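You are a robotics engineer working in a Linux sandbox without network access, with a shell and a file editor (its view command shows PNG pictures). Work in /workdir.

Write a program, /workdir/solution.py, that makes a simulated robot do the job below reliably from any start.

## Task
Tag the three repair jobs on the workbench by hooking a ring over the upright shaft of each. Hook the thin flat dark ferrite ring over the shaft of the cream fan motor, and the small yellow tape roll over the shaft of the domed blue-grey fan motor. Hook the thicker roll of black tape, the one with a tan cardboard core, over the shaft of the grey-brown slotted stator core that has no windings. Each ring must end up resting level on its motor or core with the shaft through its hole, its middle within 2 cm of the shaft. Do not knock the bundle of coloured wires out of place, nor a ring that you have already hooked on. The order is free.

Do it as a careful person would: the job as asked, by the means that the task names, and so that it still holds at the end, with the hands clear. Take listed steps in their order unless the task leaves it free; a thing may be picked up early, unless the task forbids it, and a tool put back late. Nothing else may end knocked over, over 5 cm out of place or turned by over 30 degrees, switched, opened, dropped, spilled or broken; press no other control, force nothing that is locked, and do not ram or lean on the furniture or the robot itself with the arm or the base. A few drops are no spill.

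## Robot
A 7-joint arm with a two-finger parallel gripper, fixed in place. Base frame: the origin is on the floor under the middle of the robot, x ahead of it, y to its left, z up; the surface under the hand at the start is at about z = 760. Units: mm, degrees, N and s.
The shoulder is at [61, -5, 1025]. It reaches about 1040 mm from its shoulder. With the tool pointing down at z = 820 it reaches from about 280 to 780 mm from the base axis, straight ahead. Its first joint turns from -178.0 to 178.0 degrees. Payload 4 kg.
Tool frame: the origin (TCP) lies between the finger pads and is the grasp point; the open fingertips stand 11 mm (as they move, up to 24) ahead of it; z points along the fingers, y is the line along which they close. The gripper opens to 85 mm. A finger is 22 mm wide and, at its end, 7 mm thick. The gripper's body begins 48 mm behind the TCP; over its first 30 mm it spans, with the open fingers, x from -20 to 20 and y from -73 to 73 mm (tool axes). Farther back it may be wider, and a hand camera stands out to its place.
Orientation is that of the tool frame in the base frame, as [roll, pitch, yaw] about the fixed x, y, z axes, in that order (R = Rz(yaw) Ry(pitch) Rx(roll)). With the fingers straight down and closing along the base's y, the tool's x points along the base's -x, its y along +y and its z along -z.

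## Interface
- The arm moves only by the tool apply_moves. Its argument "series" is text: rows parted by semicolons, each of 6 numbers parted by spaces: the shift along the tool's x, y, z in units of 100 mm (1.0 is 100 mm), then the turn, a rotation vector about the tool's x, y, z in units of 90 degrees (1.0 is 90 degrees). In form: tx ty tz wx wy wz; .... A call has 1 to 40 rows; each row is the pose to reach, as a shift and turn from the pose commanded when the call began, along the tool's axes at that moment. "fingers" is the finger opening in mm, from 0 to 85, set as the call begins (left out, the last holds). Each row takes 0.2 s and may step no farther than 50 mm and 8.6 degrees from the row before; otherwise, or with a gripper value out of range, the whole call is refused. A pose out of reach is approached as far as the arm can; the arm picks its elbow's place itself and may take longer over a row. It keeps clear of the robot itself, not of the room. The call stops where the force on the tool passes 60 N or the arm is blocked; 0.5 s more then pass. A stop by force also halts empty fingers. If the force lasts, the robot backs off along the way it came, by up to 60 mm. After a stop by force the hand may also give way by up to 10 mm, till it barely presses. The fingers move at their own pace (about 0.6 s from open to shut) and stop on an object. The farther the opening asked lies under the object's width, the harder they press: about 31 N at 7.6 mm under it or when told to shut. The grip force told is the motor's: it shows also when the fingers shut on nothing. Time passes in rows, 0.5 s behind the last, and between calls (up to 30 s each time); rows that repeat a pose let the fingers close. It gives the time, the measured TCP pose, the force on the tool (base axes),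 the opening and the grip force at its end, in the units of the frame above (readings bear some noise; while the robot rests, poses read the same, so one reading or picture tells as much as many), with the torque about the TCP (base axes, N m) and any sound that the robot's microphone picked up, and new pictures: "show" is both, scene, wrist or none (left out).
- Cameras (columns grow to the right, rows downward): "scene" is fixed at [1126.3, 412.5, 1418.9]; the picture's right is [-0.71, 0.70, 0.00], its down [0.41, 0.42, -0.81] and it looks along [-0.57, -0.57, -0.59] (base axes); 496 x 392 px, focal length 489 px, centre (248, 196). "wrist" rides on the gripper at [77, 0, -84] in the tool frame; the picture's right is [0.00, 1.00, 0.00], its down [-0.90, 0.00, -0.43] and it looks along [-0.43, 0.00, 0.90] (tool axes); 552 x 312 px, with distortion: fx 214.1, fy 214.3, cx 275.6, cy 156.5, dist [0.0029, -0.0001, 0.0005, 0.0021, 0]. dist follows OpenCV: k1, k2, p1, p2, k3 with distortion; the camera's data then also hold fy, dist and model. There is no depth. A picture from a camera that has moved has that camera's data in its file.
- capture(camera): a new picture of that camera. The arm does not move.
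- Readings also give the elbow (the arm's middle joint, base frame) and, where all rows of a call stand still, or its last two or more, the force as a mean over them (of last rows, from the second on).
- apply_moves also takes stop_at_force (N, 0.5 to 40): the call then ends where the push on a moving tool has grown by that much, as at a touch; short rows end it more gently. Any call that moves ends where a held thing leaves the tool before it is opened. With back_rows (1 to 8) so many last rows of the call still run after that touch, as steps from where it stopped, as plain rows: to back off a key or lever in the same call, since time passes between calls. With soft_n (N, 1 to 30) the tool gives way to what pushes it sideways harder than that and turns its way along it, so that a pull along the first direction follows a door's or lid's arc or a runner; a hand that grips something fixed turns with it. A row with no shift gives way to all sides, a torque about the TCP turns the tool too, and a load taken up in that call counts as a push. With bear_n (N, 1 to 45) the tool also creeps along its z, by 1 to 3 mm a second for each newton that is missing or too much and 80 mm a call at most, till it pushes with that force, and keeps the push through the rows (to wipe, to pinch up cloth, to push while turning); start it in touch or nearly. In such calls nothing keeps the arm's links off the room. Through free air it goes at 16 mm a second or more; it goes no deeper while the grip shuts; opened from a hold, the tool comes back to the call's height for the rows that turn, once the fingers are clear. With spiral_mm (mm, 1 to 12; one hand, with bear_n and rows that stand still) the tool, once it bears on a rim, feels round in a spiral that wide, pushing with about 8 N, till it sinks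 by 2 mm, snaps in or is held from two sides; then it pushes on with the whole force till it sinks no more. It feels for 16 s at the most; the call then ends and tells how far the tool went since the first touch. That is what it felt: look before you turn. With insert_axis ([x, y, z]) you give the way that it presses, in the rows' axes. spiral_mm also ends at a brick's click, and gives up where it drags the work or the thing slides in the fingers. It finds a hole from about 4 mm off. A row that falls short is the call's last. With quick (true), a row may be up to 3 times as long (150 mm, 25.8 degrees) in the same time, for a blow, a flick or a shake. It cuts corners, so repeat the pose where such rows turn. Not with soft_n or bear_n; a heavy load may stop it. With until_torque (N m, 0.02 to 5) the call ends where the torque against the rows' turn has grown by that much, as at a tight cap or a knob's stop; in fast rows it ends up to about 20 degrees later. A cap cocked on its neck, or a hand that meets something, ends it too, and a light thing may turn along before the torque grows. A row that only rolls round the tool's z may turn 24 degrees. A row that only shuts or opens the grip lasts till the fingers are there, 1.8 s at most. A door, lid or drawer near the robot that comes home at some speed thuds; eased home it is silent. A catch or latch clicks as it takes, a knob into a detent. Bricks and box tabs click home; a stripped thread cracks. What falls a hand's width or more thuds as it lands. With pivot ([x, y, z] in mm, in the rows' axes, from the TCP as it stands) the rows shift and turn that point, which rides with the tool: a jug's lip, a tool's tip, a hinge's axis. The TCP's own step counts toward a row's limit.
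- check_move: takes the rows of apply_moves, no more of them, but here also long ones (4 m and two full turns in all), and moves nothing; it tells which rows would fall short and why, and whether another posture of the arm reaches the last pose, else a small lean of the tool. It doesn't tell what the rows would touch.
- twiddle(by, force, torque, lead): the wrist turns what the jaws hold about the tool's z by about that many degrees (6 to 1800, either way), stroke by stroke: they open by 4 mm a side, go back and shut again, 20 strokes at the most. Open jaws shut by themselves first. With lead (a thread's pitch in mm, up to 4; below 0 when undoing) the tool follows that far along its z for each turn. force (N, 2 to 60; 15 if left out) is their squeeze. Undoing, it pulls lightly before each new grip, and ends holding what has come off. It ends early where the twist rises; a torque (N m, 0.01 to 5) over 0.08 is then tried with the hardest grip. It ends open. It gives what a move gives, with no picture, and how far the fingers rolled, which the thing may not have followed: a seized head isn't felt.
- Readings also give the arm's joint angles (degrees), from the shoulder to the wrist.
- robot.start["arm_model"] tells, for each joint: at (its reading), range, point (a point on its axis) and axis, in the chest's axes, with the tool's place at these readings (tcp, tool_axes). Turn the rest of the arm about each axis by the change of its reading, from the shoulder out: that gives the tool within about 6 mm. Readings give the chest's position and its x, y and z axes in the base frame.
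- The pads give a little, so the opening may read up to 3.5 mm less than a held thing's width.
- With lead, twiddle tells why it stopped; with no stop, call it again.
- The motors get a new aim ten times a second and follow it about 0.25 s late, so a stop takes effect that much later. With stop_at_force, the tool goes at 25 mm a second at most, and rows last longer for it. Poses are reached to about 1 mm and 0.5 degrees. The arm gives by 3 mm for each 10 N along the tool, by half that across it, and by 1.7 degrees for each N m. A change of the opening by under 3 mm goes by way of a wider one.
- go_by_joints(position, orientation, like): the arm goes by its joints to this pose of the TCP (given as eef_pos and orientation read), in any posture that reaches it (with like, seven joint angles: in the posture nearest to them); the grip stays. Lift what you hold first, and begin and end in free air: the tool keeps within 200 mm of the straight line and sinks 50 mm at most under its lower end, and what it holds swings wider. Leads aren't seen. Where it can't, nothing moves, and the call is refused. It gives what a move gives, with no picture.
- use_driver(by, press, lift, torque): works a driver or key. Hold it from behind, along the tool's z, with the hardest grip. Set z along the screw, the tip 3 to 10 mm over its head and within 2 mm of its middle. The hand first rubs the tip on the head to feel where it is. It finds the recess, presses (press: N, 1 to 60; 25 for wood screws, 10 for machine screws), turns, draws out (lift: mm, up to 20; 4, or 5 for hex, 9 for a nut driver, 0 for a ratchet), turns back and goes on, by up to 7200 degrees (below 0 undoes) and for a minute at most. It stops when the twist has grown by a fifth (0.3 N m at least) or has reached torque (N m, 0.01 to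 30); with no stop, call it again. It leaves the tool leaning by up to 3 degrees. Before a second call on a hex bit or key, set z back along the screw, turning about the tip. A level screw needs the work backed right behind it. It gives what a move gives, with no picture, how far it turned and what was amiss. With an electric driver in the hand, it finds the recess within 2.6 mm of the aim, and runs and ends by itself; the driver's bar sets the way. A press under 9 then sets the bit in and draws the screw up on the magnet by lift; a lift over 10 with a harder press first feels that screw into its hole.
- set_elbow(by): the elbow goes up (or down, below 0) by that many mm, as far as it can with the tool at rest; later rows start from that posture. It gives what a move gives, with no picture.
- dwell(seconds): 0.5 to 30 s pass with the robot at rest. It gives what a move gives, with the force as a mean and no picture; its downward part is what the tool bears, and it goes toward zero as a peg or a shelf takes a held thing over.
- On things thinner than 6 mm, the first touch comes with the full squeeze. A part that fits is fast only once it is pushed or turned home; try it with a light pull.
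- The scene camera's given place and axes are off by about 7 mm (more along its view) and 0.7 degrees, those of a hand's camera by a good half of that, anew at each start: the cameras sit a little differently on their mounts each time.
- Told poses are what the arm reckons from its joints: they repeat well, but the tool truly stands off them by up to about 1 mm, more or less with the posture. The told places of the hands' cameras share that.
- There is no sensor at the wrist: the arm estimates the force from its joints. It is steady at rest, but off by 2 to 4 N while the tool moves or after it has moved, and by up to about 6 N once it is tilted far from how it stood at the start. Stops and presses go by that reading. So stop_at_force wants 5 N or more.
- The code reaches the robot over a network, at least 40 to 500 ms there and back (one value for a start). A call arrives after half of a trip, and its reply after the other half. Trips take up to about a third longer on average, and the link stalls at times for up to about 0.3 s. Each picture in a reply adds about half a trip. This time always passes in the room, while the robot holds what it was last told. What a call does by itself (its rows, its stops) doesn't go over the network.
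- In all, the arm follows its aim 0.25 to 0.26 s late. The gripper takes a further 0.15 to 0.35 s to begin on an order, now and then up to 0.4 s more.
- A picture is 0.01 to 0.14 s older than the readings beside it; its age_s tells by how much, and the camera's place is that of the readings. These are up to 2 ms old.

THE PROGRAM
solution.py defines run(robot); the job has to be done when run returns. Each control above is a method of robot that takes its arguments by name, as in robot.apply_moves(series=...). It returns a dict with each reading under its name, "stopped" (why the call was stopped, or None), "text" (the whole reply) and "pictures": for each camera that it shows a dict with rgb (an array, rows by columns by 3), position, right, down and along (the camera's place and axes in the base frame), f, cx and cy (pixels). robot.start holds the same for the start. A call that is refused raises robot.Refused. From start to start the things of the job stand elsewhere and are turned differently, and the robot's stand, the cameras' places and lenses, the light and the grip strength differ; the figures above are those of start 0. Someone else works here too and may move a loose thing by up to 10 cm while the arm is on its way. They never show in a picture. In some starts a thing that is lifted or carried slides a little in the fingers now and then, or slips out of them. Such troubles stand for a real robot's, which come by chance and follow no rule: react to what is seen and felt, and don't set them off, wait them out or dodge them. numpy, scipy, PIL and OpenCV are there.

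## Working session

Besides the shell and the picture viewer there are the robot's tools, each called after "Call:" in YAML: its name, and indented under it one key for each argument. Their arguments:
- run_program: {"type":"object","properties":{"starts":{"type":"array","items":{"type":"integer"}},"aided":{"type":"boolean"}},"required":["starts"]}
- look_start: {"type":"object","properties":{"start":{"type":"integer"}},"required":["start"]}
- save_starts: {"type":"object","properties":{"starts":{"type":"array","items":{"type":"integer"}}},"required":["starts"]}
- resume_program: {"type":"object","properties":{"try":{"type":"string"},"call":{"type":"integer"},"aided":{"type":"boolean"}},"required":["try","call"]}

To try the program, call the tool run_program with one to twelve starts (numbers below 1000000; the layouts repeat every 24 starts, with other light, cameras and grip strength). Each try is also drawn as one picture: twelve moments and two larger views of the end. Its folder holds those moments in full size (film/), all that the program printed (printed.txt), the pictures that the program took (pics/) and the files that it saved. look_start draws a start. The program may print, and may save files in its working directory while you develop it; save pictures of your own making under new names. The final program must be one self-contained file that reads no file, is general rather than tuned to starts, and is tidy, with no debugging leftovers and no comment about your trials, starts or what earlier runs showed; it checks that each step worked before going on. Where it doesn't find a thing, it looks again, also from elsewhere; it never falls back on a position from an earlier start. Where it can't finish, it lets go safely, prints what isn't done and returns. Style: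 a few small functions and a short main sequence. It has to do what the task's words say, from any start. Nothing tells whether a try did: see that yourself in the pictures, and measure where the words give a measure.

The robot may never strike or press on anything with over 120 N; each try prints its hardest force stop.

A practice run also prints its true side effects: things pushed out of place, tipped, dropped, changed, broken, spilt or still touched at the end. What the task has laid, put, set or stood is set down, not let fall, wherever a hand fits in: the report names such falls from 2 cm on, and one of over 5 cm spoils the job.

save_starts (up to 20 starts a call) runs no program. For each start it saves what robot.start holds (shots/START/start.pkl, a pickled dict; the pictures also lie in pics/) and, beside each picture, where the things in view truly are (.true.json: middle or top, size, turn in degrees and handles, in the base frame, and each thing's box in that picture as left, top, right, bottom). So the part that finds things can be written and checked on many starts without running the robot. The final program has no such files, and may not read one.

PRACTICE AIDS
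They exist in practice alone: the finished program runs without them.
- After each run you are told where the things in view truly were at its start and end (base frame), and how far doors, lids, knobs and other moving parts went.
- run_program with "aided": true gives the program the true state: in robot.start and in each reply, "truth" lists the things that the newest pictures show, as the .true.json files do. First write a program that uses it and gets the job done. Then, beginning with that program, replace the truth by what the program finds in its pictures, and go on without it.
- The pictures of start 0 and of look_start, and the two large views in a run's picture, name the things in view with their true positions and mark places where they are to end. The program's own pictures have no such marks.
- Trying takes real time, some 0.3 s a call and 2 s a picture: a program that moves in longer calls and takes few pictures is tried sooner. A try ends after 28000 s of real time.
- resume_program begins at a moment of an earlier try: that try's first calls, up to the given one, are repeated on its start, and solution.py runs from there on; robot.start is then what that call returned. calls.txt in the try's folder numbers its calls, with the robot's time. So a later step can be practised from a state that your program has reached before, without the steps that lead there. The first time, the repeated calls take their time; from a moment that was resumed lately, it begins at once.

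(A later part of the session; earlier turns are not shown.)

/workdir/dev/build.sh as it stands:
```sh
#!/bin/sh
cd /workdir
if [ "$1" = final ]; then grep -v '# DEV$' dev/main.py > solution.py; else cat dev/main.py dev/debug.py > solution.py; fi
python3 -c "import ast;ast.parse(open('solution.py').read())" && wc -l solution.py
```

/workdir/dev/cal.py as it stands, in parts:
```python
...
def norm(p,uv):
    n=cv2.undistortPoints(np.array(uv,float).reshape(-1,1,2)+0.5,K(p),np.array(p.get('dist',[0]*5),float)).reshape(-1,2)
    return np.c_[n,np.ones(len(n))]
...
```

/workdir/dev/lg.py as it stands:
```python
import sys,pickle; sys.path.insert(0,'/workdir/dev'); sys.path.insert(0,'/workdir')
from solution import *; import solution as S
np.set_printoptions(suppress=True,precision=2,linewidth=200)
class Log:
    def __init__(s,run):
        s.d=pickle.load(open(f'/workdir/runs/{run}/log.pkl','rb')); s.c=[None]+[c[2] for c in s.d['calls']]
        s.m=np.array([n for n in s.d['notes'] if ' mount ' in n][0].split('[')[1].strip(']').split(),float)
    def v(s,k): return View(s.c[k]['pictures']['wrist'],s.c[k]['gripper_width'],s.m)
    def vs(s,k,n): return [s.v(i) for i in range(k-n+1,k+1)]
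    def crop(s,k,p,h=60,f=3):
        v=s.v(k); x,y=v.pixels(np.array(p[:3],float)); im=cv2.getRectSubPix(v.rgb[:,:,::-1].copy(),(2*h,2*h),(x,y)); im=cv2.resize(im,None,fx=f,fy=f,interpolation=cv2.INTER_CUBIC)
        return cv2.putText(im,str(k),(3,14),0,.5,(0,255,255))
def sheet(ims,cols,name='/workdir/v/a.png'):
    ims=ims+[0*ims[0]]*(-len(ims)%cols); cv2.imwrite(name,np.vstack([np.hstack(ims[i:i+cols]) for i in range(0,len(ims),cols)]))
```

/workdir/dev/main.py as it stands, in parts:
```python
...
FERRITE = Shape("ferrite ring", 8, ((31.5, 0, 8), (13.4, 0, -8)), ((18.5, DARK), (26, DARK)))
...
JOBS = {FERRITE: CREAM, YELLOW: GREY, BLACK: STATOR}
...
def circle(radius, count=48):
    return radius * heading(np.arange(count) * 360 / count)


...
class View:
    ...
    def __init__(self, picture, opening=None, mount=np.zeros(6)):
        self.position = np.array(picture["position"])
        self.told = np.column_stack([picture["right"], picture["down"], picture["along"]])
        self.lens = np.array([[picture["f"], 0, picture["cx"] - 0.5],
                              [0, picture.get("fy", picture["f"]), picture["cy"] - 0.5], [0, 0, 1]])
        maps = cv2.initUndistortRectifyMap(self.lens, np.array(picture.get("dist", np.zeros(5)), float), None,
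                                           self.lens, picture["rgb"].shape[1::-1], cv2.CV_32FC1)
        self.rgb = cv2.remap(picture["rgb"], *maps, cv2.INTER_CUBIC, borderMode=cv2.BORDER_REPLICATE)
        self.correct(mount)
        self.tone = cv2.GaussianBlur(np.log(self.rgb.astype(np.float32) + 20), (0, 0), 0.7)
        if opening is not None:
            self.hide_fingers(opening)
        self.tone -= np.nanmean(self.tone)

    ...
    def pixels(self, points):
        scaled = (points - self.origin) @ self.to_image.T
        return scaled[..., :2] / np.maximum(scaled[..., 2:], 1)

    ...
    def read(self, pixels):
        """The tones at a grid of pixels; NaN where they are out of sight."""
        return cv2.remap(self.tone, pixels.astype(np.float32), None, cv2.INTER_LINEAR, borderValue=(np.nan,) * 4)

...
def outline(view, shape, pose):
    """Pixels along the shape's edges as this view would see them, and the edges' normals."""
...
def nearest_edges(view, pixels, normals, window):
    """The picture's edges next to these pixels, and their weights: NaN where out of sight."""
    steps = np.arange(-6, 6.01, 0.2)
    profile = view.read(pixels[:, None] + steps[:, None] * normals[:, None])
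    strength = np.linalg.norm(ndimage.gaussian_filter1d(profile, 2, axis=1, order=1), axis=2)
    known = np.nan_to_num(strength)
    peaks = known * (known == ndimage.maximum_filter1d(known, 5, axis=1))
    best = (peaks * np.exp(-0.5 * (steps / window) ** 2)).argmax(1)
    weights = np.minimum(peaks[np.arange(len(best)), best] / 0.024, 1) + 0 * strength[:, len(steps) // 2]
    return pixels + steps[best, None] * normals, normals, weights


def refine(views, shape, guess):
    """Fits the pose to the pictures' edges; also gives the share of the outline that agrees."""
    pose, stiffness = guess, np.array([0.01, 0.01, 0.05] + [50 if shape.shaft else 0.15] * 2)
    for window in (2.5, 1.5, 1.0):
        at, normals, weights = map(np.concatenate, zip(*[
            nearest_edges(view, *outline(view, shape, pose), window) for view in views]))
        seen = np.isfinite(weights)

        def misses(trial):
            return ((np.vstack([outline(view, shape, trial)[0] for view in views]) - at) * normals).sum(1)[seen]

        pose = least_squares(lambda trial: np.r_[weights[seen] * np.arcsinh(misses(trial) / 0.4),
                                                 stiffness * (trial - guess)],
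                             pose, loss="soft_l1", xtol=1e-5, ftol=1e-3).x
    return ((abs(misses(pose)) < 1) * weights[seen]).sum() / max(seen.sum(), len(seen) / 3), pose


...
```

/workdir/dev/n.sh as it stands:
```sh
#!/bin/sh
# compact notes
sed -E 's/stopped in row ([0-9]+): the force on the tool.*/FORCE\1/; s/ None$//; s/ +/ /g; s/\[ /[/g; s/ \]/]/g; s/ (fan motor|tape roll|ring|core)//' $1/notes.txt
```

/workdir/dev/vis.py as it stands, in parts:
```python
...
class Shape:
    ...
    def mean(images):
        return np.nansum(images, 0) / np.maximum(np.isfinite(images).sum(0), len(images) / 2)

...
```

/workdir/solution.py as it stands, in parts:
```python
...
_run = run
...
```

View /workdir/v/a.png

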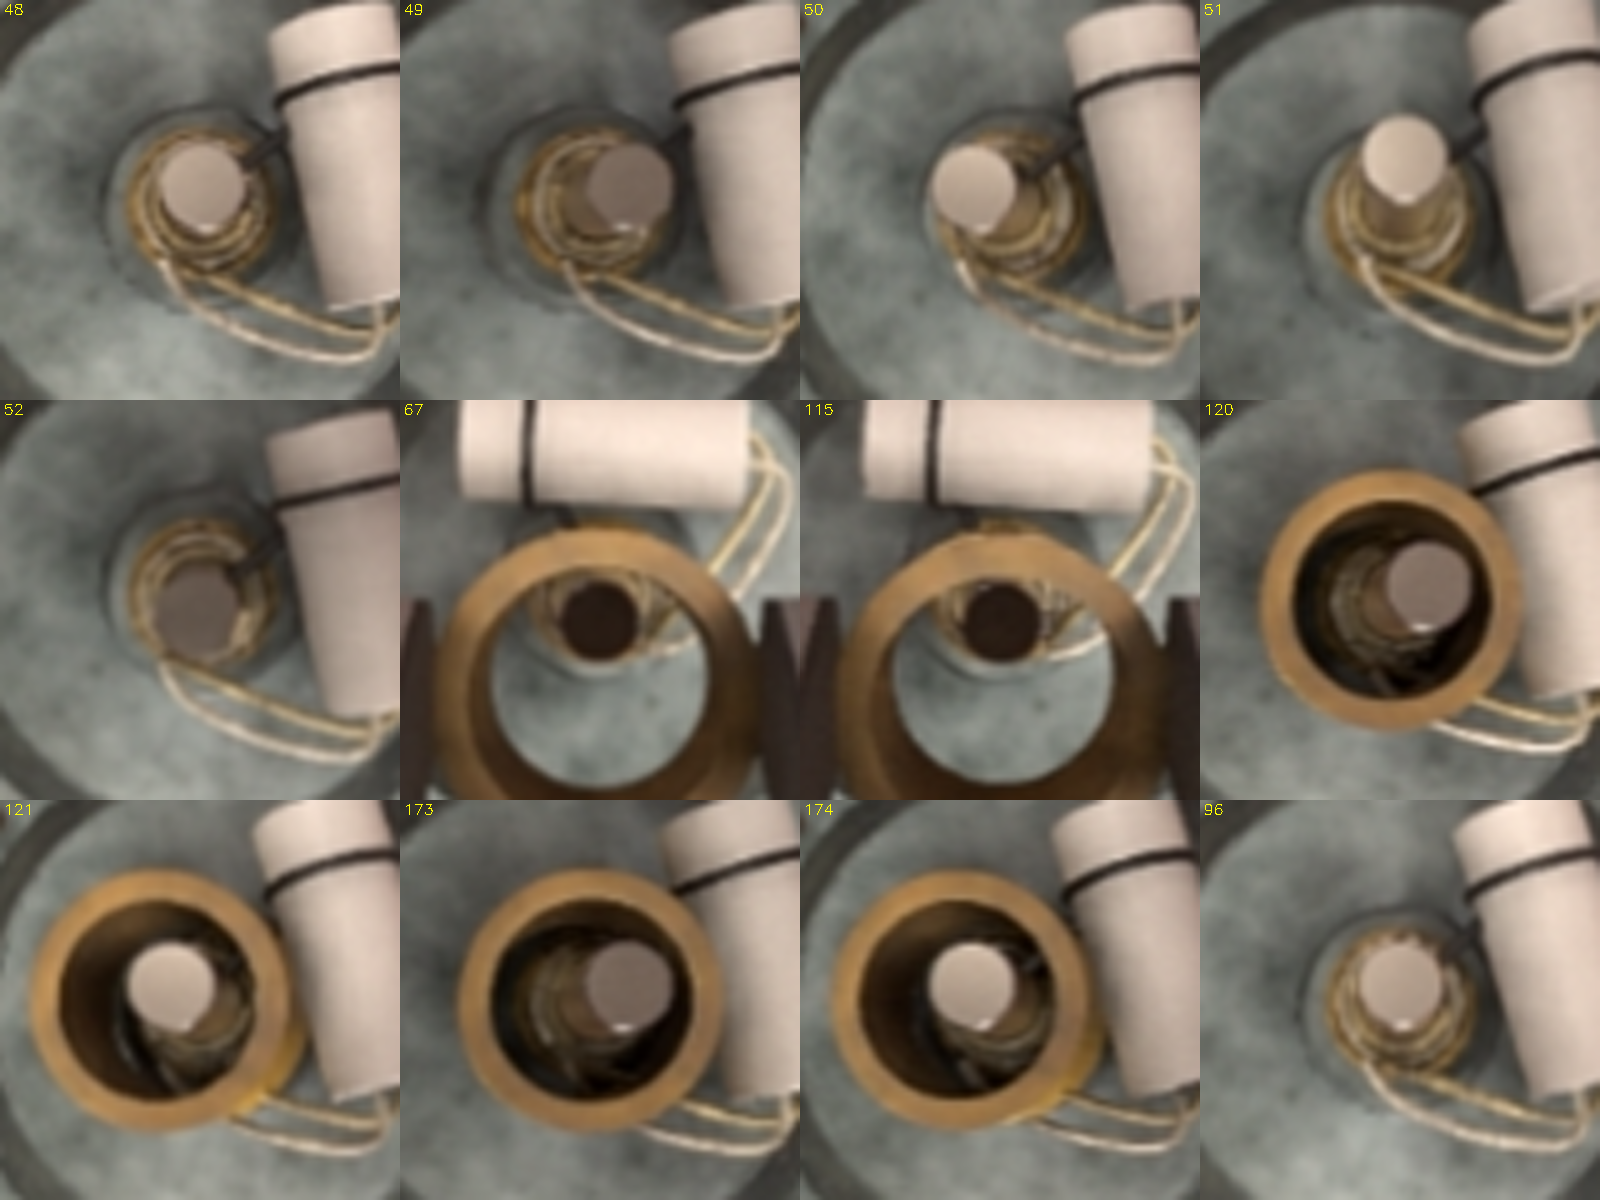

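```bash
cd /workdir; python3 - <<'E'
import cv2,numpy as np
fs=['011_start6/space_018','011_start16/space_018','011_start14/space_018','011_start14/space_031']
ims=[cv2.resize(cv2.imread(f'runs/{f}.png'),None,fx=1.5,fy=1.5,interpolation=0) for f in fs]
cv2.imwrite('v/a.png',np.vstack([np.hstack(ims[:2]),np.hstack(ims[2:])]))
E
sh dev/n.sh runs/011_start14 | sed -n 11,28p | cut -c1-150;  sh dev/n.sh runs/011_start6 | sed -n 11,22p | cut -c1-150
```

```text
#18 find ferrite 0.59 0.96 [290.36 -755.98 772.38 4.42 1.5]
#18 grip -1.35 -73.05 20. [9.35 -94.18]
#18 drag 2.69 [-113.05 20. 35.]
#19 at [283.9 -735.5 955.2] [-179.9 -20. -113.2] F [-1. 1.9 3.] w 73.1 0.
#20 find ferrite 0.59 0.99 [290.21 -755.85 771.96 -1.17 0.83]
#21 at [291. -753.7 865.3] [-179.9 -20. -113.1] F [0.2 2.4 1.9] w 0. 16.1
#22 at [291. -753.9 804.6] [-180. -20. -113.1] F [-0.6 -0.3 1.3] w 0. 16.
#23 at [290.9 -754. 795.] [-179.9 -20. -113.1] F [-0.3 0.3 3.] w 0. 16.2
#24 at [306.5 -717.9 794.7] [-180. -20. -113.1] F [-1.2 -0.2 1.5] w 0. 9.9
#31 find ferrite 0.62 0.98 [302.34 -727.02 771.93 4.18 1.04]
#31 grip 0.58 -21.57 20. [9.35 -94.18]
#31 drag -inf [0. 0. 0.]
#32 at [301.1 -714.5 955.6] [179.9 -19.9 -21.4] F [-0.4 1.5 1.1] w 73.1 0.1
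#33 find ferrite 0.63 0.96 [302.49 -726.23 771.32 -0.39 -0.52]
#35 at [303.6 -726.8 789.3] [-180. -19.8 -21.5] F [0.2 1.6 1.9] w 73.1 0.
#36 at [303.7 -727.3 781.4] [-180. -20.3 -21.5] F [1.7 0.9 5.] w 73.4 0.5
#38 at [302.1 -726.8 784.6] [-180. -20.3 -21.6] F [-0.2 -0.4 4.] w 62.6 19.9
#41 find ferrite 0.47 0.93 [3.41 -779.14 914.13 1.23 -0.11]
#18 find ferrite 0.54 0.91 [805.45 40.61 770.01 -2.29 7.28]
#18 grip 1.79 -71.88 30. [8.85 -17.8]
#18 drag 3.39 [3.12 20. 35.]
#19 at [780.6 36.1 955.4] [-180. -29.9 -71.8] F [2.8 -0.1 -0.4] w 73.2 0.
#20 find ferrite 0.62 0.82 [804.34 40.33 771.17 -2.74 -3.98]
#22 at [804.4 42.6 787.7] [-179.9 -30. -72.2] F [2.7 -0.8 -1.1] w 73.2 0.1
#23 at [804. 42.8 781.6] [-179.8 -29.9 -72.2] F [2.6 -0.5 3.9] w 73.6 1.7
#25 at [802.6 44.4 784.7] [-179.9 -30. -71.7] F [3.2 -0.7 2.] w 62.8 39.4
#28 find ferrite 0.5 0.67 [829.23 -245.49 914.94 1.7 13.69]
#28 sight 0.8 [827.53 -246.46 815.16 -0.01 -0.01]
#30 at [823.4 -245.4 886.3] [179.8 -30. -17.8] F [5. -2. 0.4] w 62.8 39.9 FORCE22
#30 left 0.44 [0. 0. 0.]
```

View /workdir/v/a.png

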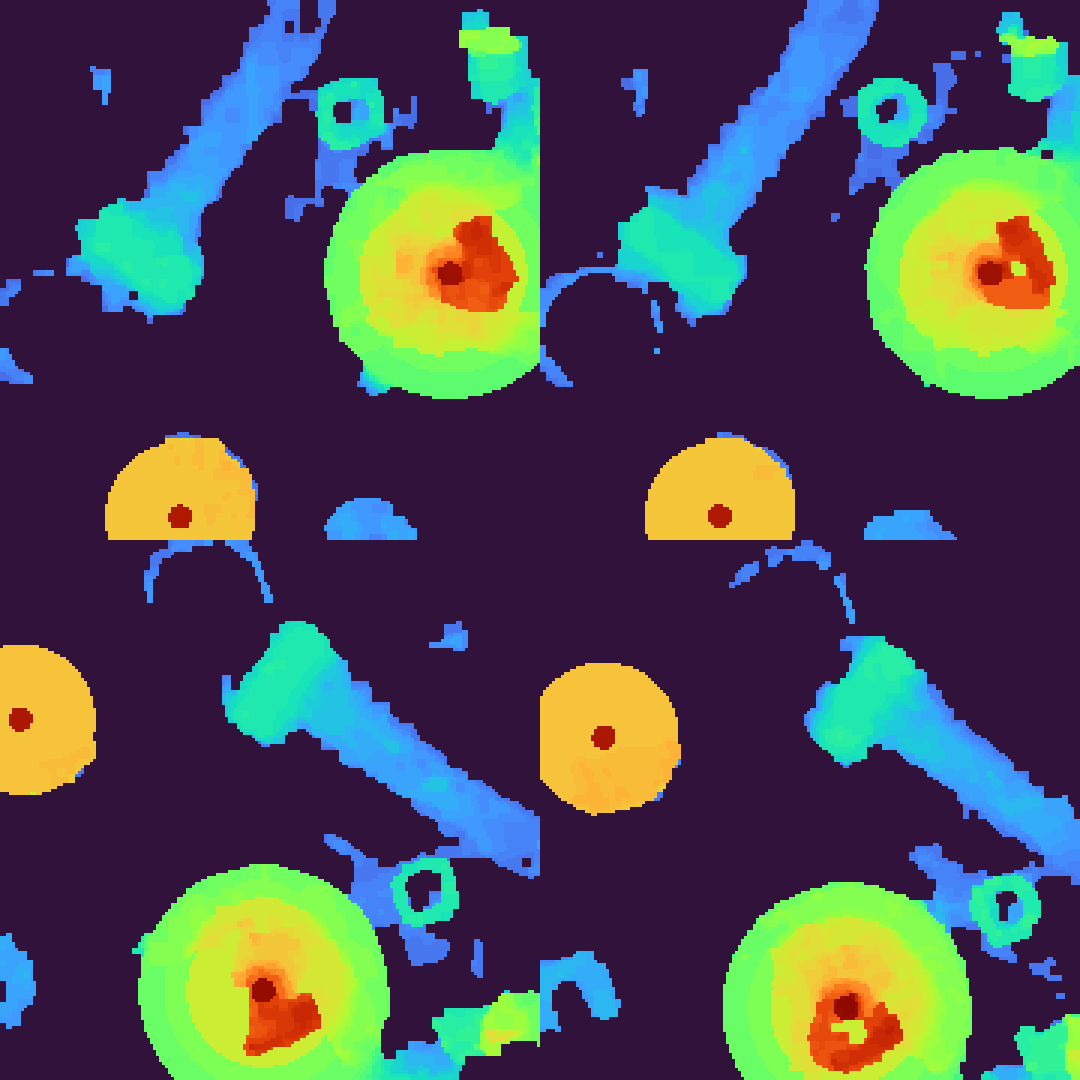

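```bash
cd /workdir; for s in 14 23 6 7 8 10 13 16; do echo == $s $(sh dev/n.sh runs/011_start$s | grep -B1 -E 'sight' | grep find | cut -c1-100 | tr '\n' ';'); done; cat > dev/t11.py <<'E'
from lg import *
ims=[]
for s,k in ((6,28),(16,28),(14,41),(10,28),(7,41),(23,41)):
    L=Log(f'011_start{s}'); c=L.c[k]
    ims.append(L.crop(k,np.array(c['eef_pos'])-[0,0,15],75,3))
sheet(ims,3)
E
cd dev; python3 t11.py
```

```text
== 14 #41 find ferrite 0.47 0.93 [3.41 -779.14 914.13 1.23 -0.11];#67 find yellow 0.26 0.94 [172.95 -751.43 937.95 -2.21 -1.89];#93 find black 0.47 0.96 [350.99 -590.76 922.34 0.36 0.3];
== 23 #41 find ferrite 0.52 0.54 [777.78 53.51 910.02 0.13 0.09];#67 find yellow 0.25 0.89 [750.35 222.24 935.08 -1.2 -1.15];#93 find black 0.5 0.93 [589.97 400.17 924.1 -0.42 0.56];
== 6 #28 find ferrite 0.5 0.67 [829.23 -245.49 914.94 1.7 13.69];#54 find yellow 0.25 0.78 [799.58 -76.3 930.5 -2.1 0.31];#80 find black 0.48 0.93 [639.74 100. 921.42 -0.64 1.14];
== 7 #41 find ferrite 0.4 0.82 [778.01 3.02 912.55 0.6 5.38];#67 find yellow 0.2 0.92 [750.38 171.6 932.32 4.72 0.83];#115 find yellow 0.18 0.82 [749.58 171.87 935.41 0.54 1.35];#164 find black 0.39 0.98 [590.95 349.04 921.57 0. 0.83];
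== 8 #41 find ferrite 0.51 0.8 [778.05 3.49 915.43 1.49 7.27];#67 find yellow 0.28 0.89 [750.51 172.95 932.36 -2.31 1.28];#93 find black 0.54 0.91 [590.51 350.37 915.46 -1.1 1.06];
== 10 #28 find ferrite 0.39 0.85 [779.76 -395.82 913.94 0.55 0.18];#54 find yellow 0.21 0.86 [751.31 -224.72 938.63 0.09 -1.27];#80 find black 0.41 0.94 [590.59 -48. 921.37 -0.55 -0.07];
== 13 #28 find ferrite 0.45 0.64 [776.66 -46.43 914.14 4.39 1.41];#54 find yellow 0.23 0.8 [749.63 122.44 934.09 0.25 0.55];#80 find black 0.48 0.96 [589.62 299.73 922.94 0.08 0.48];
== 16 #28 find ferrite 0.47 0.69 [827.7 -247.42 914.35 2.94 1.53];#54 find yellow 0.22 0.88 [798.82 -78.43 937.06 -1.51 -1.06];#80 find black 0.45 0.97 [639.2 98.22 921.31 0.37 1.25];
```

View /workdir/v/a.png

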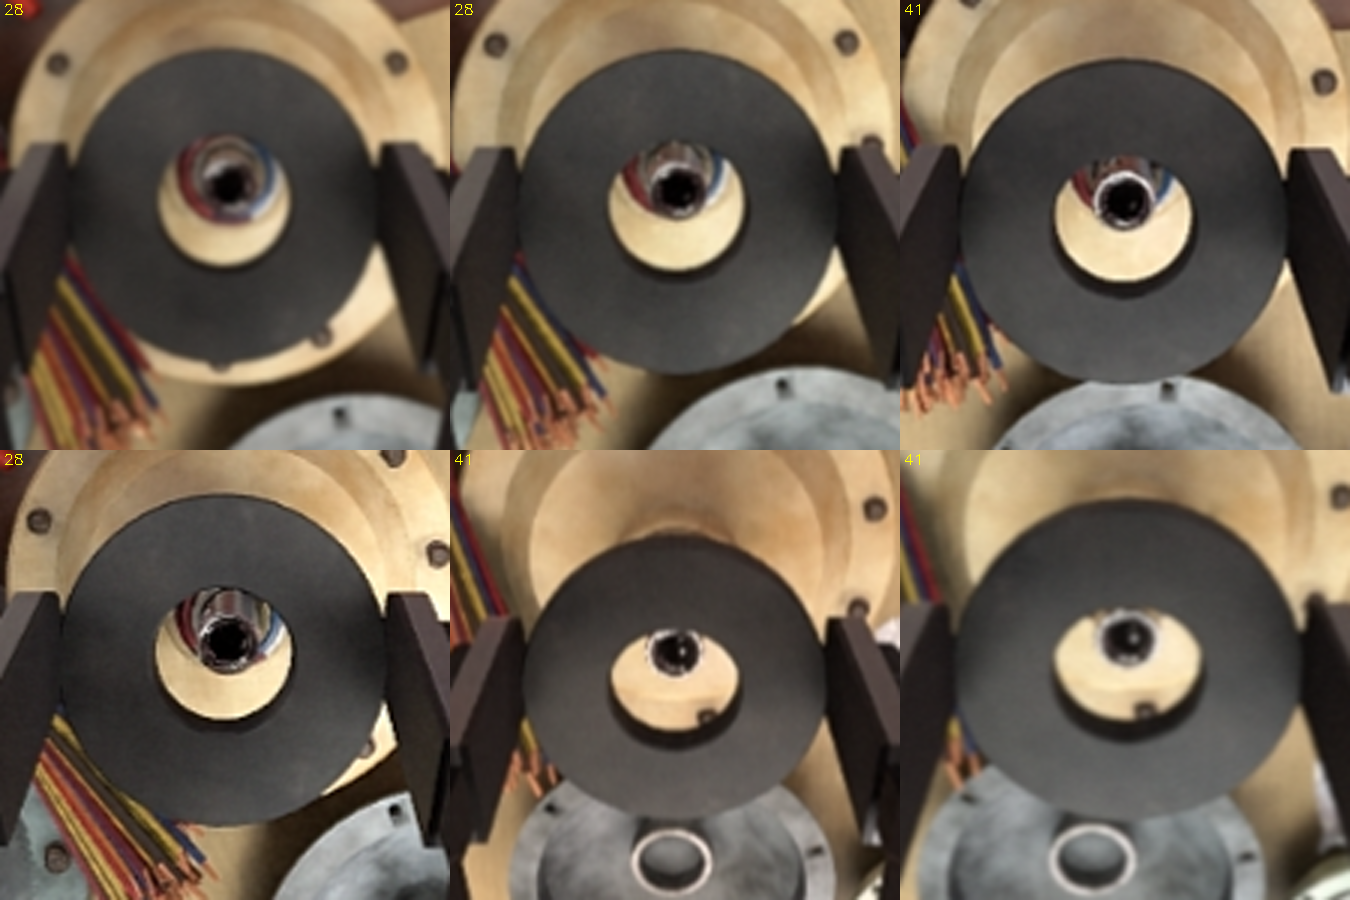

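```bash
cd /workdir; nproc; cat > dev/rp.py <<'E'
"""replay: collects the find/refine calls of logged runs into cases.pkl"""
import sys,pickle,os,glob; sys.path.insert(0,'/workdir/dev'); sys.path.insert(0,'/workdir')
import solution as S, numpy as np
from multiprocessing import Pool
class End(BaseException): pass
def collect(run):
    d=pickle.load(open(f'/workdir/runs/{run}/log.pkl','rb')); cases=[]; st={'k':0}
    class Fake:
        start=d['start']; Refused=KeyError
        def __getattr__(s,name):
            def call(**kw):
                if st['k']>=len(d['calls']): raise End()
                n,k,r=d['calls'][st['k']]; st['k']+=1
                if n!=name or k.get('show')!=kw.get('show'): print(run,'diverged',st['k']); raise End()
                return r
            return call
    f0=S.find; s0=S.sight
    def find(views,shape,near,span,tops,slopes=S.LEVEL):
        r=f0(views,shape,near,span,tops,slopes)
        cases.append(dict(k=st['k'],n=len(views),shape=shape.name,near=np.array(near),span=span,tops=list(tops),slopes=slopes,res=r)); return r
    S.find=find
    S.note=lambda *a,**k:None
    try: S._run(Fake())
    except End: pass
    S.find=f0
    pickle.dump(cases,open(f'/workdir/runs/{run}/cases.pkl','wb')); return len(cases)
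if __name__=='__main__':
    runs=[os.path.basename(r) for p in sys.argv[1:] for r in glob.glob(f'/workdir/runs/{p}*')]
    print(Pool(4).map(collect,runs,1))
E
time OMP_NUM_THREADS=1 python3 dev/rp.py 011
```

```text
2
Setback: the yellow tape roll does not go down over the shaft
Setback: the fingers missed the black tape roll
[32, 30, 30, 41, 30, 32, 30, 32]
real	2m55.913s
user	5m16.605s
sys	0m12.581s
```

```bash
cd /workdir; cat > dev/ev.py <<'E'
import sys,pickle,glob,os; sys.path.insert(0,'/workdir/dev')
from lg import *
SH={s.name:s for s in (*JOBS,*JOBS.values())}
def load(pat):
    out=[]
    for r in sorted(glob.glob(f'/workdir/runs/{pat}*')):
        L=Log(os.path.basename(r))
        for c in pickle.load(open(r+'/cases.pkl','rb')):
            if c['res'] is None: continue
            c['L']=L; c['run']=r.split('start')[1]; z=c['res'][2]; sh=SH[c['shape']]
            c['kind']='post' if sh.shaft else 'held' if z>900 else 'seat' if z>850 else 'table'
            out.append(c)
    return out
def evaluate(cases,shapes=SH,only=None):
    R={}
    for c in cases:
        if only and c['shape'] not in only: continue
        V=c['L'].vs(c['k'],c['n']); g=c['res'].copy(); g[3:]=0; g[:3]+=(0.6,-0.6,0)
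        if c['n']==1 and c['kind']=='table': g[2]=c['near'][2]
        sh,p=S.refine(V,shapes[c['shape']],g)
        R.setdefault((c['shape'],c['kind'],c['n']),[]).append(np.r_[sh,p[2],np.hypot(*p[3:]),p[:2]-c['res'][:2]])
    for k,v in sorted(R.items()):
        v=np.array(v); print('%-20s %-5s %d n=%2d share min %.2f mean %.2f | z %.1f sd %.1f | slope mean %.1f max %.1f | dxy %.1f'%(*k,len(v),v[:,0].min(),v[:,0].mean(),v[:,1].mean(),v[:,1].std(),v[:,2].mean(),v[:,2].max(),np.hypot(*v[:,3:].T).max()))
if __name__=='__main__': evaluate(load('011'))
E
time python3 dev/ev.py
python3 - <<'E'
s=open('dev/main.py').read()
s=s.replace("self.tone = cv2.GaussianBlur(np.log(self.rgb.astype(np.float32) + 20), (0, 0), 0.7)","self.tone = np.log(cv2.GaussianBlur(self.rgb.astype(np.float32), (0, 0), 0.7) + 20)")
s=s.replace("""    strength = np.linalg.norm(ndimage.gaussian_filter1d(profile, 2, axis=1, order=1), axis=2)
""","""    profile = np.exp(profile - np.nan_to_num(profile).mean(1, keepdims=True))
    strength = np.linalg.norm(ndimage.gaussian_filter1d(profile, 2, axis=1, order=1), axis=2)
""")
open('dev/main.py','w').write(s)
E
sh dev/build.sh; python3 dev/ev.py
```

```text
black tape roll      held  1 n= 8 share min 0.90 mean 0.95 | z 921.3 sd 2.4 | slope mean 0.9 max 1.5 | dxy 0.0
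black tape roll      seat  2 n=16 share min 0.81 mean 0.92 | z 866.1 sd 0.8 | slope mean 0.9 max 2.5 | dxy 0.4
black tape roll      table 1 n= 9 share min 0.92 mean 0.97 | z 781.0 sd 0.8 | slope mean 0.5 max 0.9 | dxy 0.1
black tape roll      table 5 n=10 share min 0.91 mean 0.98 | z 780.3 sd 1.3 | slope mean 2.1 max 3.7 | dxy 0.1
black tape roll      table 7 n= 8 share min 0.80 mean 0.93 | z 781.1 sd 0.8 | slope mean 0.8 max 1.3 | dxy 0.5
blue-grey fan motor  post  2 n=16 share min 0.69 mean 0.79 | z 814.7 sd 0.6 | slope mean 0.0 max 0.0 | dxy 0.1
blue-grey fan motor  post  5 n= 9 share min 0.73 mean 0.81 | z 814.8 sd 0.6 | slope mean 0.0 max 0.0 | dxy 0.0
blue-grey fan motor  post  7 n= 8 share min 0.79 mean 0.82 | z 814.8 sd 0.6 | slope mean 0.0 max 0.0 | dxy 0.1
cream fan motor      post  2 n=16 share min 0.60 mean 0.67 | z 814.8 sd 0.6 | slope mean 0.0 max 0.0 | dxy 0.1
cream fan motor      post  5 n= 8 share min 0.71 mean 0.77 | z 814.7 sd 0.6 | slope mean 0.0 max 0.0 | dxy 0.0
cream fan motor      post  7 n= 8 share min 0.64 mean 0.70 | z 815.4 sd 0.7 | slope mean 0.0 max 0.0 | dxy 0.0
ferrite ring         held  1 n= 8 share min 0.58 mean 0.76 | z 913.6 sd 1.8 | slope mean 3.1 max 7.5 | dxy 1.3
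ferrite ring         seat  2 n=16 share min 0.80 mean 0.83 | z 870.2 sd 0.7 | slope mean 2.0 max 4.6 | dxy 0.1
ferrite ring         table 1 n=12 share min 0.83 mean 0.94 | z 771.1 sd 0.9 | slope mean 1.9 max 5.0 | dxy 0.2
ferrite ring         table 5 n=12 share min 0.86 mean 0.93 | z 771.0 sd 0.9 | slope mean 5.9 max 7.6 | dxy 0.1
ferrite ring         table 7 n= 8 share min 0.85 mean 0.91 | z 770.0 sd 0.7 | slope mean 0.8 max 1.7 | dxy 0.1
stator core          post  2 n=16 share min 0.83 mean 0.88 | z 847.0 sd 0.7 | slope mean 0.0 max 0.0 | dxy 0.0
stator core          post  5 n= 9 share min 0.82 mean 0.85 | z 847.0 sd 0.6 | slope mean 0.0 max 0.0 | dxy 0.0
stator core          post  7 n= 8 share min 0.70 mean 0.80 | z 847.8 sd 0.6 | slope mean 0.0 max 0.0 | dxy 0.1
yellow tape roll     held  1 n= 9 share min 0.78 mean 0.87 | z 934.8 sd 2.6 | slope mean 2.0 max 4.9 | dxy 0.0
yellow tape roll     seat  2 n=16 share min 0.85 mean 0.92 | z 885.2 sd 0.8 | slope mean 2.8 max 3.9 | dxy 0.0
yellow tape roll     table 1 n= 9 share min 0.80 mean 0.93 | z 802.4 sd 1.2 | slope mean 3.7 max 14.6 | dxy 0.2
yellow tape roll     table 5 n= 9 share min 0.77 mean 0.92 | z 802.6 sd 0.9 | slope mean 3.4 max 6.1 | dxy 0.1
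yellow tape roll     table 7 n= 8 share min 0.77 mean 0.91 | z 801.7 sd 0.6 | slope mean 2.8 max 4.7 | dxy 0.1
742 solution.py
black tape roll      held  1 n= 8 share min 0.92 mean 0.95 | z 921.5 sd 2.3 | slope mean 0.7 max 1.1 | dxy 0.1
black tape roll      seat  2 n=16 share min 0.91 mean 0.94 | z 866.4 sd 0.6 | slope mean 0.3 max 0.7 | dxy 0.2
black tape roll      table 1 n= 9 share min 0.95 mean 0.97 | z 781.6 sd 0.6 | slope mean 0.3 max 0.6 | dxy 0.1
black tape roll      table 5 n=10 share min 0.98 mean 0.99 | z 781.3 sd 0.8 | slope mean 1.4 max 2.6 | dxy 0.2
black tape roll      table 7 n= 8 share min 0.94 mean 0.98 | z 781.7 sd 0.5 | slope mean 0.7 max 1.0 | dxy 0.5
blue-grey fan motor  post  2 n=16 share min 0.77 mean 0.81 | z 814.8 sd 0.6 | slope mean 0.0 max 0.0 | dxy 0.1
blue-grey fan motor  post  5 n= 9 share min 0.76 mean 0.81 | z 814.9 sd 0.6 | slope mean 0.0 max 0.0 | dxy 0.1
blue-grey fan motor  post  7 n= 8 share min 0.78 mean 0.81 | z 814.8 sd 0.6 | slope mean 0.0 max 0.0 | dxy 0.2
cream fan motor      post  2 n=16 share min 0.61 mean 0.68 | z 814.1 sd 0.6 | slope mean 0.0 max 0.0 | dxy 0.2
cream fan motor      post  5 n= 8 share min 0.71 mean 0.77 | z 814.2 sd 0.6 | slope mean 0.0 max 0.0 | dxy 0.1
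cream fan motor      post  7 n= 8 share min 0.67 mean 0.72 | z 814.9 sd 0.7 | slope mean 0.0 max 0.0 | dxy 0.4
ferrite ring         held  1 n= 8 share min 0.70 mean 0.83 | z 913.7 sd 1.8 | slope mean 3.3 max 13.9 | dxy 0.5
ferrite ring         seat  2 n=16 share min 0.74 mean 0.80 | z 870.8 sd 0.6 | slope mean 2.2 max 5.2 | dxy 0.2
ferrite ring         table 1 n=12 share min 0.79 mean 0.93 | z 771.6 sd 0.9 | slope mean 2.2 max 5.4 | dxy 0.2
ferrite ring         table 5 n=12 share min 0.85 mean 0.91 | z 771.7 sd 0.7 | slope mean 6.6 max 8.9 | dxy 0.2
ferrite ring         table 7 n= 8 share min 0.84 mean 0.90 | z 770.3 sd 0.7 | slope mean 0.9 max 1.3 | dxy 0.2
stator core          post  2 n=16 share min 0.85 mean 0.89 | z 847.3 sd 0.6 | slope mean 0.0 max 0.0 | dxy 0.1
stator core          post  5 n= 9 share min 0.83 mean 0.86 | z 847.2 sd 0.5 | slope mean 0.0 max 0.0 | dxy 0.1
stator core          post  7 n= 8 share min 0.75 mean 0.85 | z 847.7 sd 0.6 | slope mean 0.0 max 0.0 | dxy 0.4
yellow tape roll     held  1 n= 9 share min 0.79 mean 0.87 | z 935.0 sd 2.5 | slope mean 2.1 max 5.7 | dxy 0.2
yellow tape roll     seat  2 n=16 share min 0.92 mean 0.95 | z 885.5 sd 0.7 | slope mean 2.5 max 3.5 | dxy 0.3
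yellow tape roll     table 1 n= 9 share min 0.95 mean 0.98 | z 802.0 sd 0.8 | slope mean 2.1 max 4.6 | dxy 0.3
yellow tape roll     table 5 n= 9 share min 0.98 mean 0.99 | z 802.1 sd 0.7 | slope mean 2.8 max 4.4 | dxy 0.5
yellow tape roll     table 7 n= 8 share min 0.98 mean 0.99 | z 801.9 sd 0.7 | slope mean 1.5 max 2.2 | dxy 0.6
real	0m53.786s
user	0m41.444s
sys	0m1.931s
```

```bash
cd /workdir; cat > dev/t12.py <<'E'
from ev import *
from dataclasses import replace
C=load('011')
for circ in ([(31.5,0,8),(13.0,0,-8)],[(31.5,0,6),(13.0,0,-8)],[(31.5,0,8),(13.0,0,-6)],[(31.3,0,7),(13.0,0,-7)],[(31.5,0,8),(12.6,0,-8)]):
    print(circ); evaluate(C,{'ferrite ring':replace(FERRITE,circles=tuple(circ))},['ferrite ring'])
ims=[]
for c in C:
    if c['shape']=='ferrite ring' and c['run'] in('6','7') and c['kind']!='seat' and c['n']<7:
      for k in range(c['k']-c['n']+1,c['k']+1,3):
        v=c['L'].v(k); p=c['res'].copy(); p[3:]=0; px,_=outline(v,FERRITE,p); x,y=v.pixels(p[:3]); h=int(np.ptp(px[:,0])*.6); F=380/(2*h)
        im=cv2.resize(cv2.getRectSubPix(v.rgb[:,:,::-1].copy(),(2*h,2*h),(x,y)),(380,380),interpolation=cv2.INTER_CUBIC)
        for q in px: cv2.circle(im,tuple(((q-(x,y)+h)*F).astype(int)),1,(0,255,0),-1)
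        ims.append(im)
sheet(ims[:12],4)
E
cd dev; python3 t12.py
```

```text
[(31.5, 0, 8), (13.0, 0, -8)]
ferrite ring         held  1 n= 8 share min 0.54 mean 0.68 | z 913.8 sd 2.4 | slope mean 3.8 max 13.6 | dxy 0.5
ferrite ring         seat  2 n=16 share min 0.60 mean 0.71 | z 871.0 sd 0.6 | slope mean 2.3 max 5.3 | dxy 0.6
ferrite ring         table 1 n=12 share min 0.79 mean 0.94 | z 771.2 sd 0.9 | slope mean 1.9 max 4.9 | dxy 0.4
ferrite ring         table 5 n=12 share min 0.86 mean 0.92 | z 771.2 sd 0.8 | slope mean 2.3 max 4.2 | dxy 0.5
ferrite ring         table 7 n= 8 share min 0.86 mean 0.91 | z 770.1 sd 0.6 | slope mean 1.2 max 1.5 | dxy 0.2
[(31.5, 0, 6), (13.0, 0, -8)]
ferrite ring         held  1 n= 8 share min 0.60 mean 0.69 | z 914.0 sd 2.4 | slope mean 3.9 max 13.6 | dxy 0.7
ferrite ring         seat  2 n=16 share min 0.61 mean 0.71 | z 870.9 sd 0.6 | slope mean 1.5 max 5.1 | dxy 0.3
ferrite ring         table 1 n=12 share min 0.79 mean 0.93 | z 771.3 sd 0.8 | slope mean 1.6 max 4.5 | dxy 0.7
ferrite ring         table 5 n=12 share min 0.86 mean 0.92 | z 771.1 sd 0.8 | slope mean 1.8 max 3.4 | dxy 0.6
ferrite ring         table 7 n= 8 share min 0.83 mean 0.91 | z 769.8 sd 0.6 | slope mean 1.6 max 2.1 | dxy 0.3
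[(31.5, 0, 8), (13.0, 0, -6)]
ferrite ring         held  1 n= 8 share min 0.77 mean 0.83 | z 914.0 sd 2.1 | slope mean 2.1 max 4.2 | dxy 1.3
ferrite ring         seat  2 n=16 share min 0.60 mean 0.70 | z 871.1 sd 0.7 | slope mean 3.4 max 9.1 | dxy 1.2
ferrite ring         table 1 n=12 share min 0.82 mean 0.95 | z 771.4 sd 1.0 | slope mean 1.6 max 3.4 | dxy 0.4
ferrite ring         table 5 n=12 share min 0.86 mean 0.92 | z 770.9 sd 0.8 | slope mean 3.9 max 6.5 | dxy 0.4
ferrite ring         table 7 n= 8 share min 0.85 mean 0.91 | z 769.8 sd 0.7 | slope mean 0.8 max 1.5 | dxy 0.2
[(31.3, 0, 7), (13.0, 0, -7)]
ferrite ring         held  1 n= 8 share min 0.56 mean 0.78 | z 914.6 sd 1.8 | slope mean 3.0 max 6.1 | dxy 1.2
ferrite ring         seat  2 n=16 share min 0.64 mean 0.71 | z 871.7 sd 0.6 | slope mean 2.5 max 6.3 | dxy 0.7
ferrite ring         table 1 n=12 share min 0.77 mean 0.94 | z 772.7 sd 0.9 | slope mean 1.5 max 2.7 | dxy 0.9
ferrite ring         table 5 n=12 share min 0.84 mean 0.92 | z 772.0 sd 0.8 | slope mean 2.9 max 4.5 | dxy 0.6
ferrite ring         table 7 n= 8 share min 0.85 mean 0.91 | z 770.0 sd 0.7 | slope mean 1.4 max 1.7 | dxy 0.4
[(31.5, 0, 8), (12.6, 0, -8)]
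ferrite ring         held  1 n= 8 share min 0.49 mean 0.57 | z 913.7 sd 2.5 | slope mean 4.0 max 9.1 | dxy 0.9
ferrite ring         seat  2 n=16 share min 0.58 mean 0.68 | z 871.6 sd 0.8 | slope mean 5.3 max 12.4 | dxy 1.8
ferrite ring         table 1 n=12 share min 0.73 mean 0.90 | z 771.0 sd 0.9 | slope mean 7.9 max 15.7 | dxy 1.6
ferrite ring         table 5 n=12 share min 0.87 mean 0.93 | z 771.5 sd 0.9 | slope mean 0.9 max 2.2 | dxy 0.7
ferrite ring         table 7 n= 8 share min 0.84 mean 0.91 | z 769.9 sd 0.6 | slope mean 3.3 max 3.7 | dxy 0.4
```

View /workdir/v/a.png

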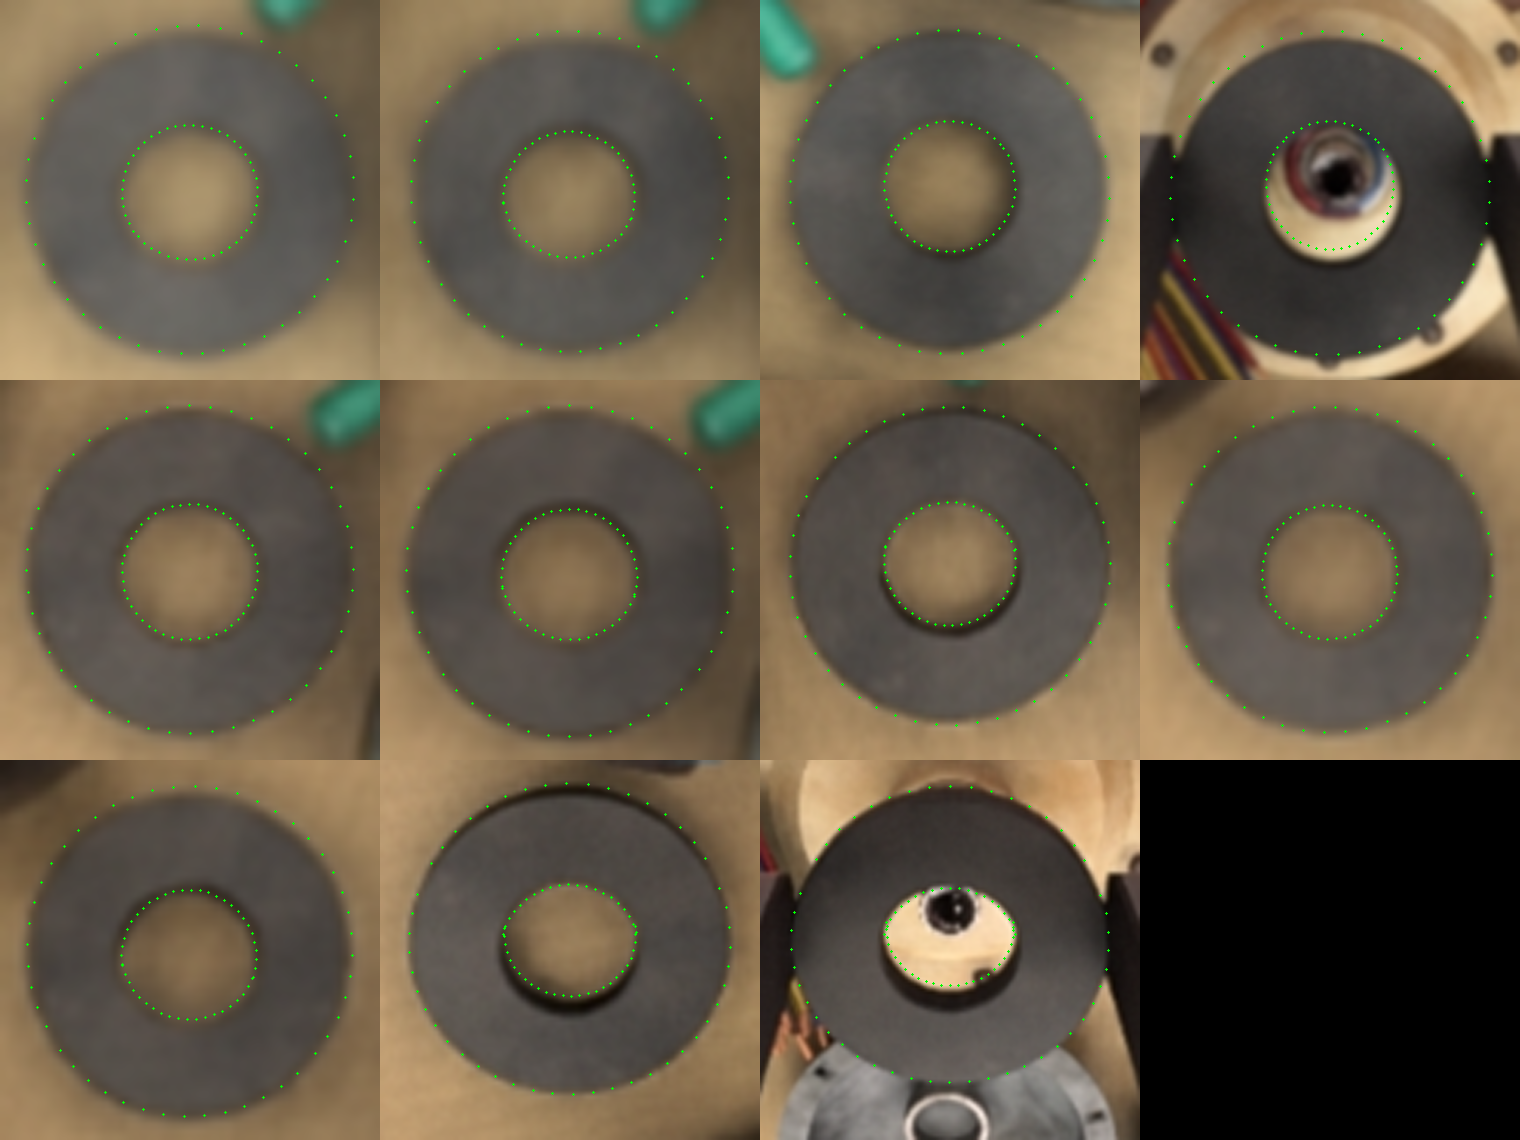

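```bash
cd /workdir; sed -i 's/\[50 if shape.shaft else 0.15\] \* 2/[50 if shape.shaft else 1] * 2/' dev/main.py; sh dev/build.sh; cat > dev/t12.py <<'E'
from ev import *
from dataclasses import replace
C=load('011')
for circ in ([(31.5,0,7),(13.3,0,-7)],[(31.5,0,6),(13.4,0,-6.5)],[(31.5,0,7),(13.5,0,-7.5)],[(31.5,0,7),(13.2,0,-6)]):
    print(circ); evaluate(C,{'ferrite ring':replace(FERRITE,circles=tuple(circ))},['ferrite ring'])
evaluate(C,SH,['yellow tape roll'])
E
cd dev; python3 t12.py
```

```text
742 solution.py
[(31.5, 0, 7), (13.3, 0, -7)]
ferrite ring         held  1 n= 8 share min 0.82 mean 0.93 | z 913.8 sd 1.5 | slope mean 1.1 max 2.8 | dxy 1.4
ferrite ring         seat  2 n=16 share min 0.70 mean 0.79 | z 870.9 sd 0.6 | slope mean 1.3 max 5.0 | dxy 0.3
ferrite ring         table 1 n=12 share min 0.76 mean 0.92 | z 771.5 sd 0.8 | slope mean 1.2 max 3.2 | dxy 0.5
ferrite ring         table 5 n=12 share min 0.84 mean 0.91 | z 771.3 sd 0.8 | slope mean 5.1 max 7.1 | dxy 0.3
ferrite ring         table 7 n= 8 share min 0.82 mean 0.91 | z 770.0 sd 0.7 | slope mean 0.5 max 1.0 | dxy 0.3
[(31.5, 0, 6), (13.4, 0, -6.5)]
ferrite ring         held  1 n= 8 share min 0.92 mean 0.94 | z 913.7 sd 1.5 | slope mean 0.7 max 1.5 | dxy 1.5
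ferrite ring         seat  2 n=16 share min 0.75 mean 0.81 | z 870.9 sd 0.6 | slope mean 1.2 max 4.6 | dxy 0.2
ferrite ring         table 1 n=12 share min 0.79 mean 0.93 | z 771.7 sd 0.8 | slope mean 1.8 max 4.0 | dxy 0.6
ferrite ring         table 5 n=12 share min 0.82 mean 0.90 | z 771.3 sd 0.8 | slope mean 5.9 max 8.0 | dxy 0.4
ferrite ring         table 7 n= 8 share min 0.83 mean 0.90 | z 769.8 sd 0.7 | slope mean 0.7 max 0.9 | dxy 0.3
[(31.5, 0, 7), (13.5, 0, -7.5)]
ferrite ring         held  1 n= 8 share min 0.81 mean 0.92 | z 913.8 sd 1.4 | slope mean 0.9 max 1.6 | dxy 1.5
ferrite ring         seat  2 n=16 share min 0.76 mean 0.82 | z 870.9 sd 0.6 | slope mean 1.3 max 4.1 | dxy 0.1
ferrite ring         table 1 n=12 share min 0.81 mean 0.93 | z 771.6 sd 0.9 | slope mean 1.9 max 4.3 | dxy 0.4
ferrite ring         table 5 n=12 share min 0.83 mean 0.90 | z 771.7 sd 0.8 | slope mean 6.7 max 8.8 | dxy 0.2
ferrite ring         table 7 n= 8 share min 0.83 mean 0.90 | z 770.2 sd 0.7 | slope mean 1.0 max 1.3 | dxy 0.3
[(31.5, 0, 7), (13.2, 0, -6)]
ferrite ring         held  1 n= 8 share min 0.90 mean 0.93 | z 913.6 sd 1.5 | slope mean 0.9 max 2.3 | dxy 1.4
ferrite ring         seat  2 n=16 share min 0.66 mean 0.75 | z 870.9 sd 0.6 | slope mean 1.1 max 5.1 | dxy 0.3
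ferrite ring         table 1 n=12 share min 0.77 mean 0.93 | z 771.5 sd 0.8 | slope mean 1.1 max 3.0 | dxy 0.6
ferrite ring         table 5 n=12 share min 0.85 mean 0.91 | z 771.0 sd 0.8 | slope mean 4.4 max 6.7 | dxy 0.4
ferrite ring         table 7 n= 8 share min 0.84 mean 0.91 | z 769.7 sd 0.7 | slope mean 0.5 max 1.0 | dxy 0.2
yellow tape roll     held  1 n= 9 share min 0.76 mean 0.86 | z 935.1 sd 2.4 | slope mean 0.7 max 2.5 | dxy 0.2
yellow tape roll     seat  2 n=16 share min 0.91 mean 0.94 | z 885.5 sd 0.7 | slope mean 1.8 max 2.7 | dxy 0.3
yellow tape roll     table 1 n= 9 share min 0.95 mean 0.98 | z 802.2 sd 0.8 | slope mean 0.3 max 0.4 | dxy 0.2
yellow tape roll     table 5 n= 9 share min 0.98 mean 0.99 | z 802.0 sd 0.7 | slope mean 1.2 max 1.7 | dxy 0.6
yellow tape roll     table 7 n= 8 share min 0.98 mean 0.99 | z 801.9 sd 0.7 | slope mean 1.3 max 1.9 | dxy 0.7
```

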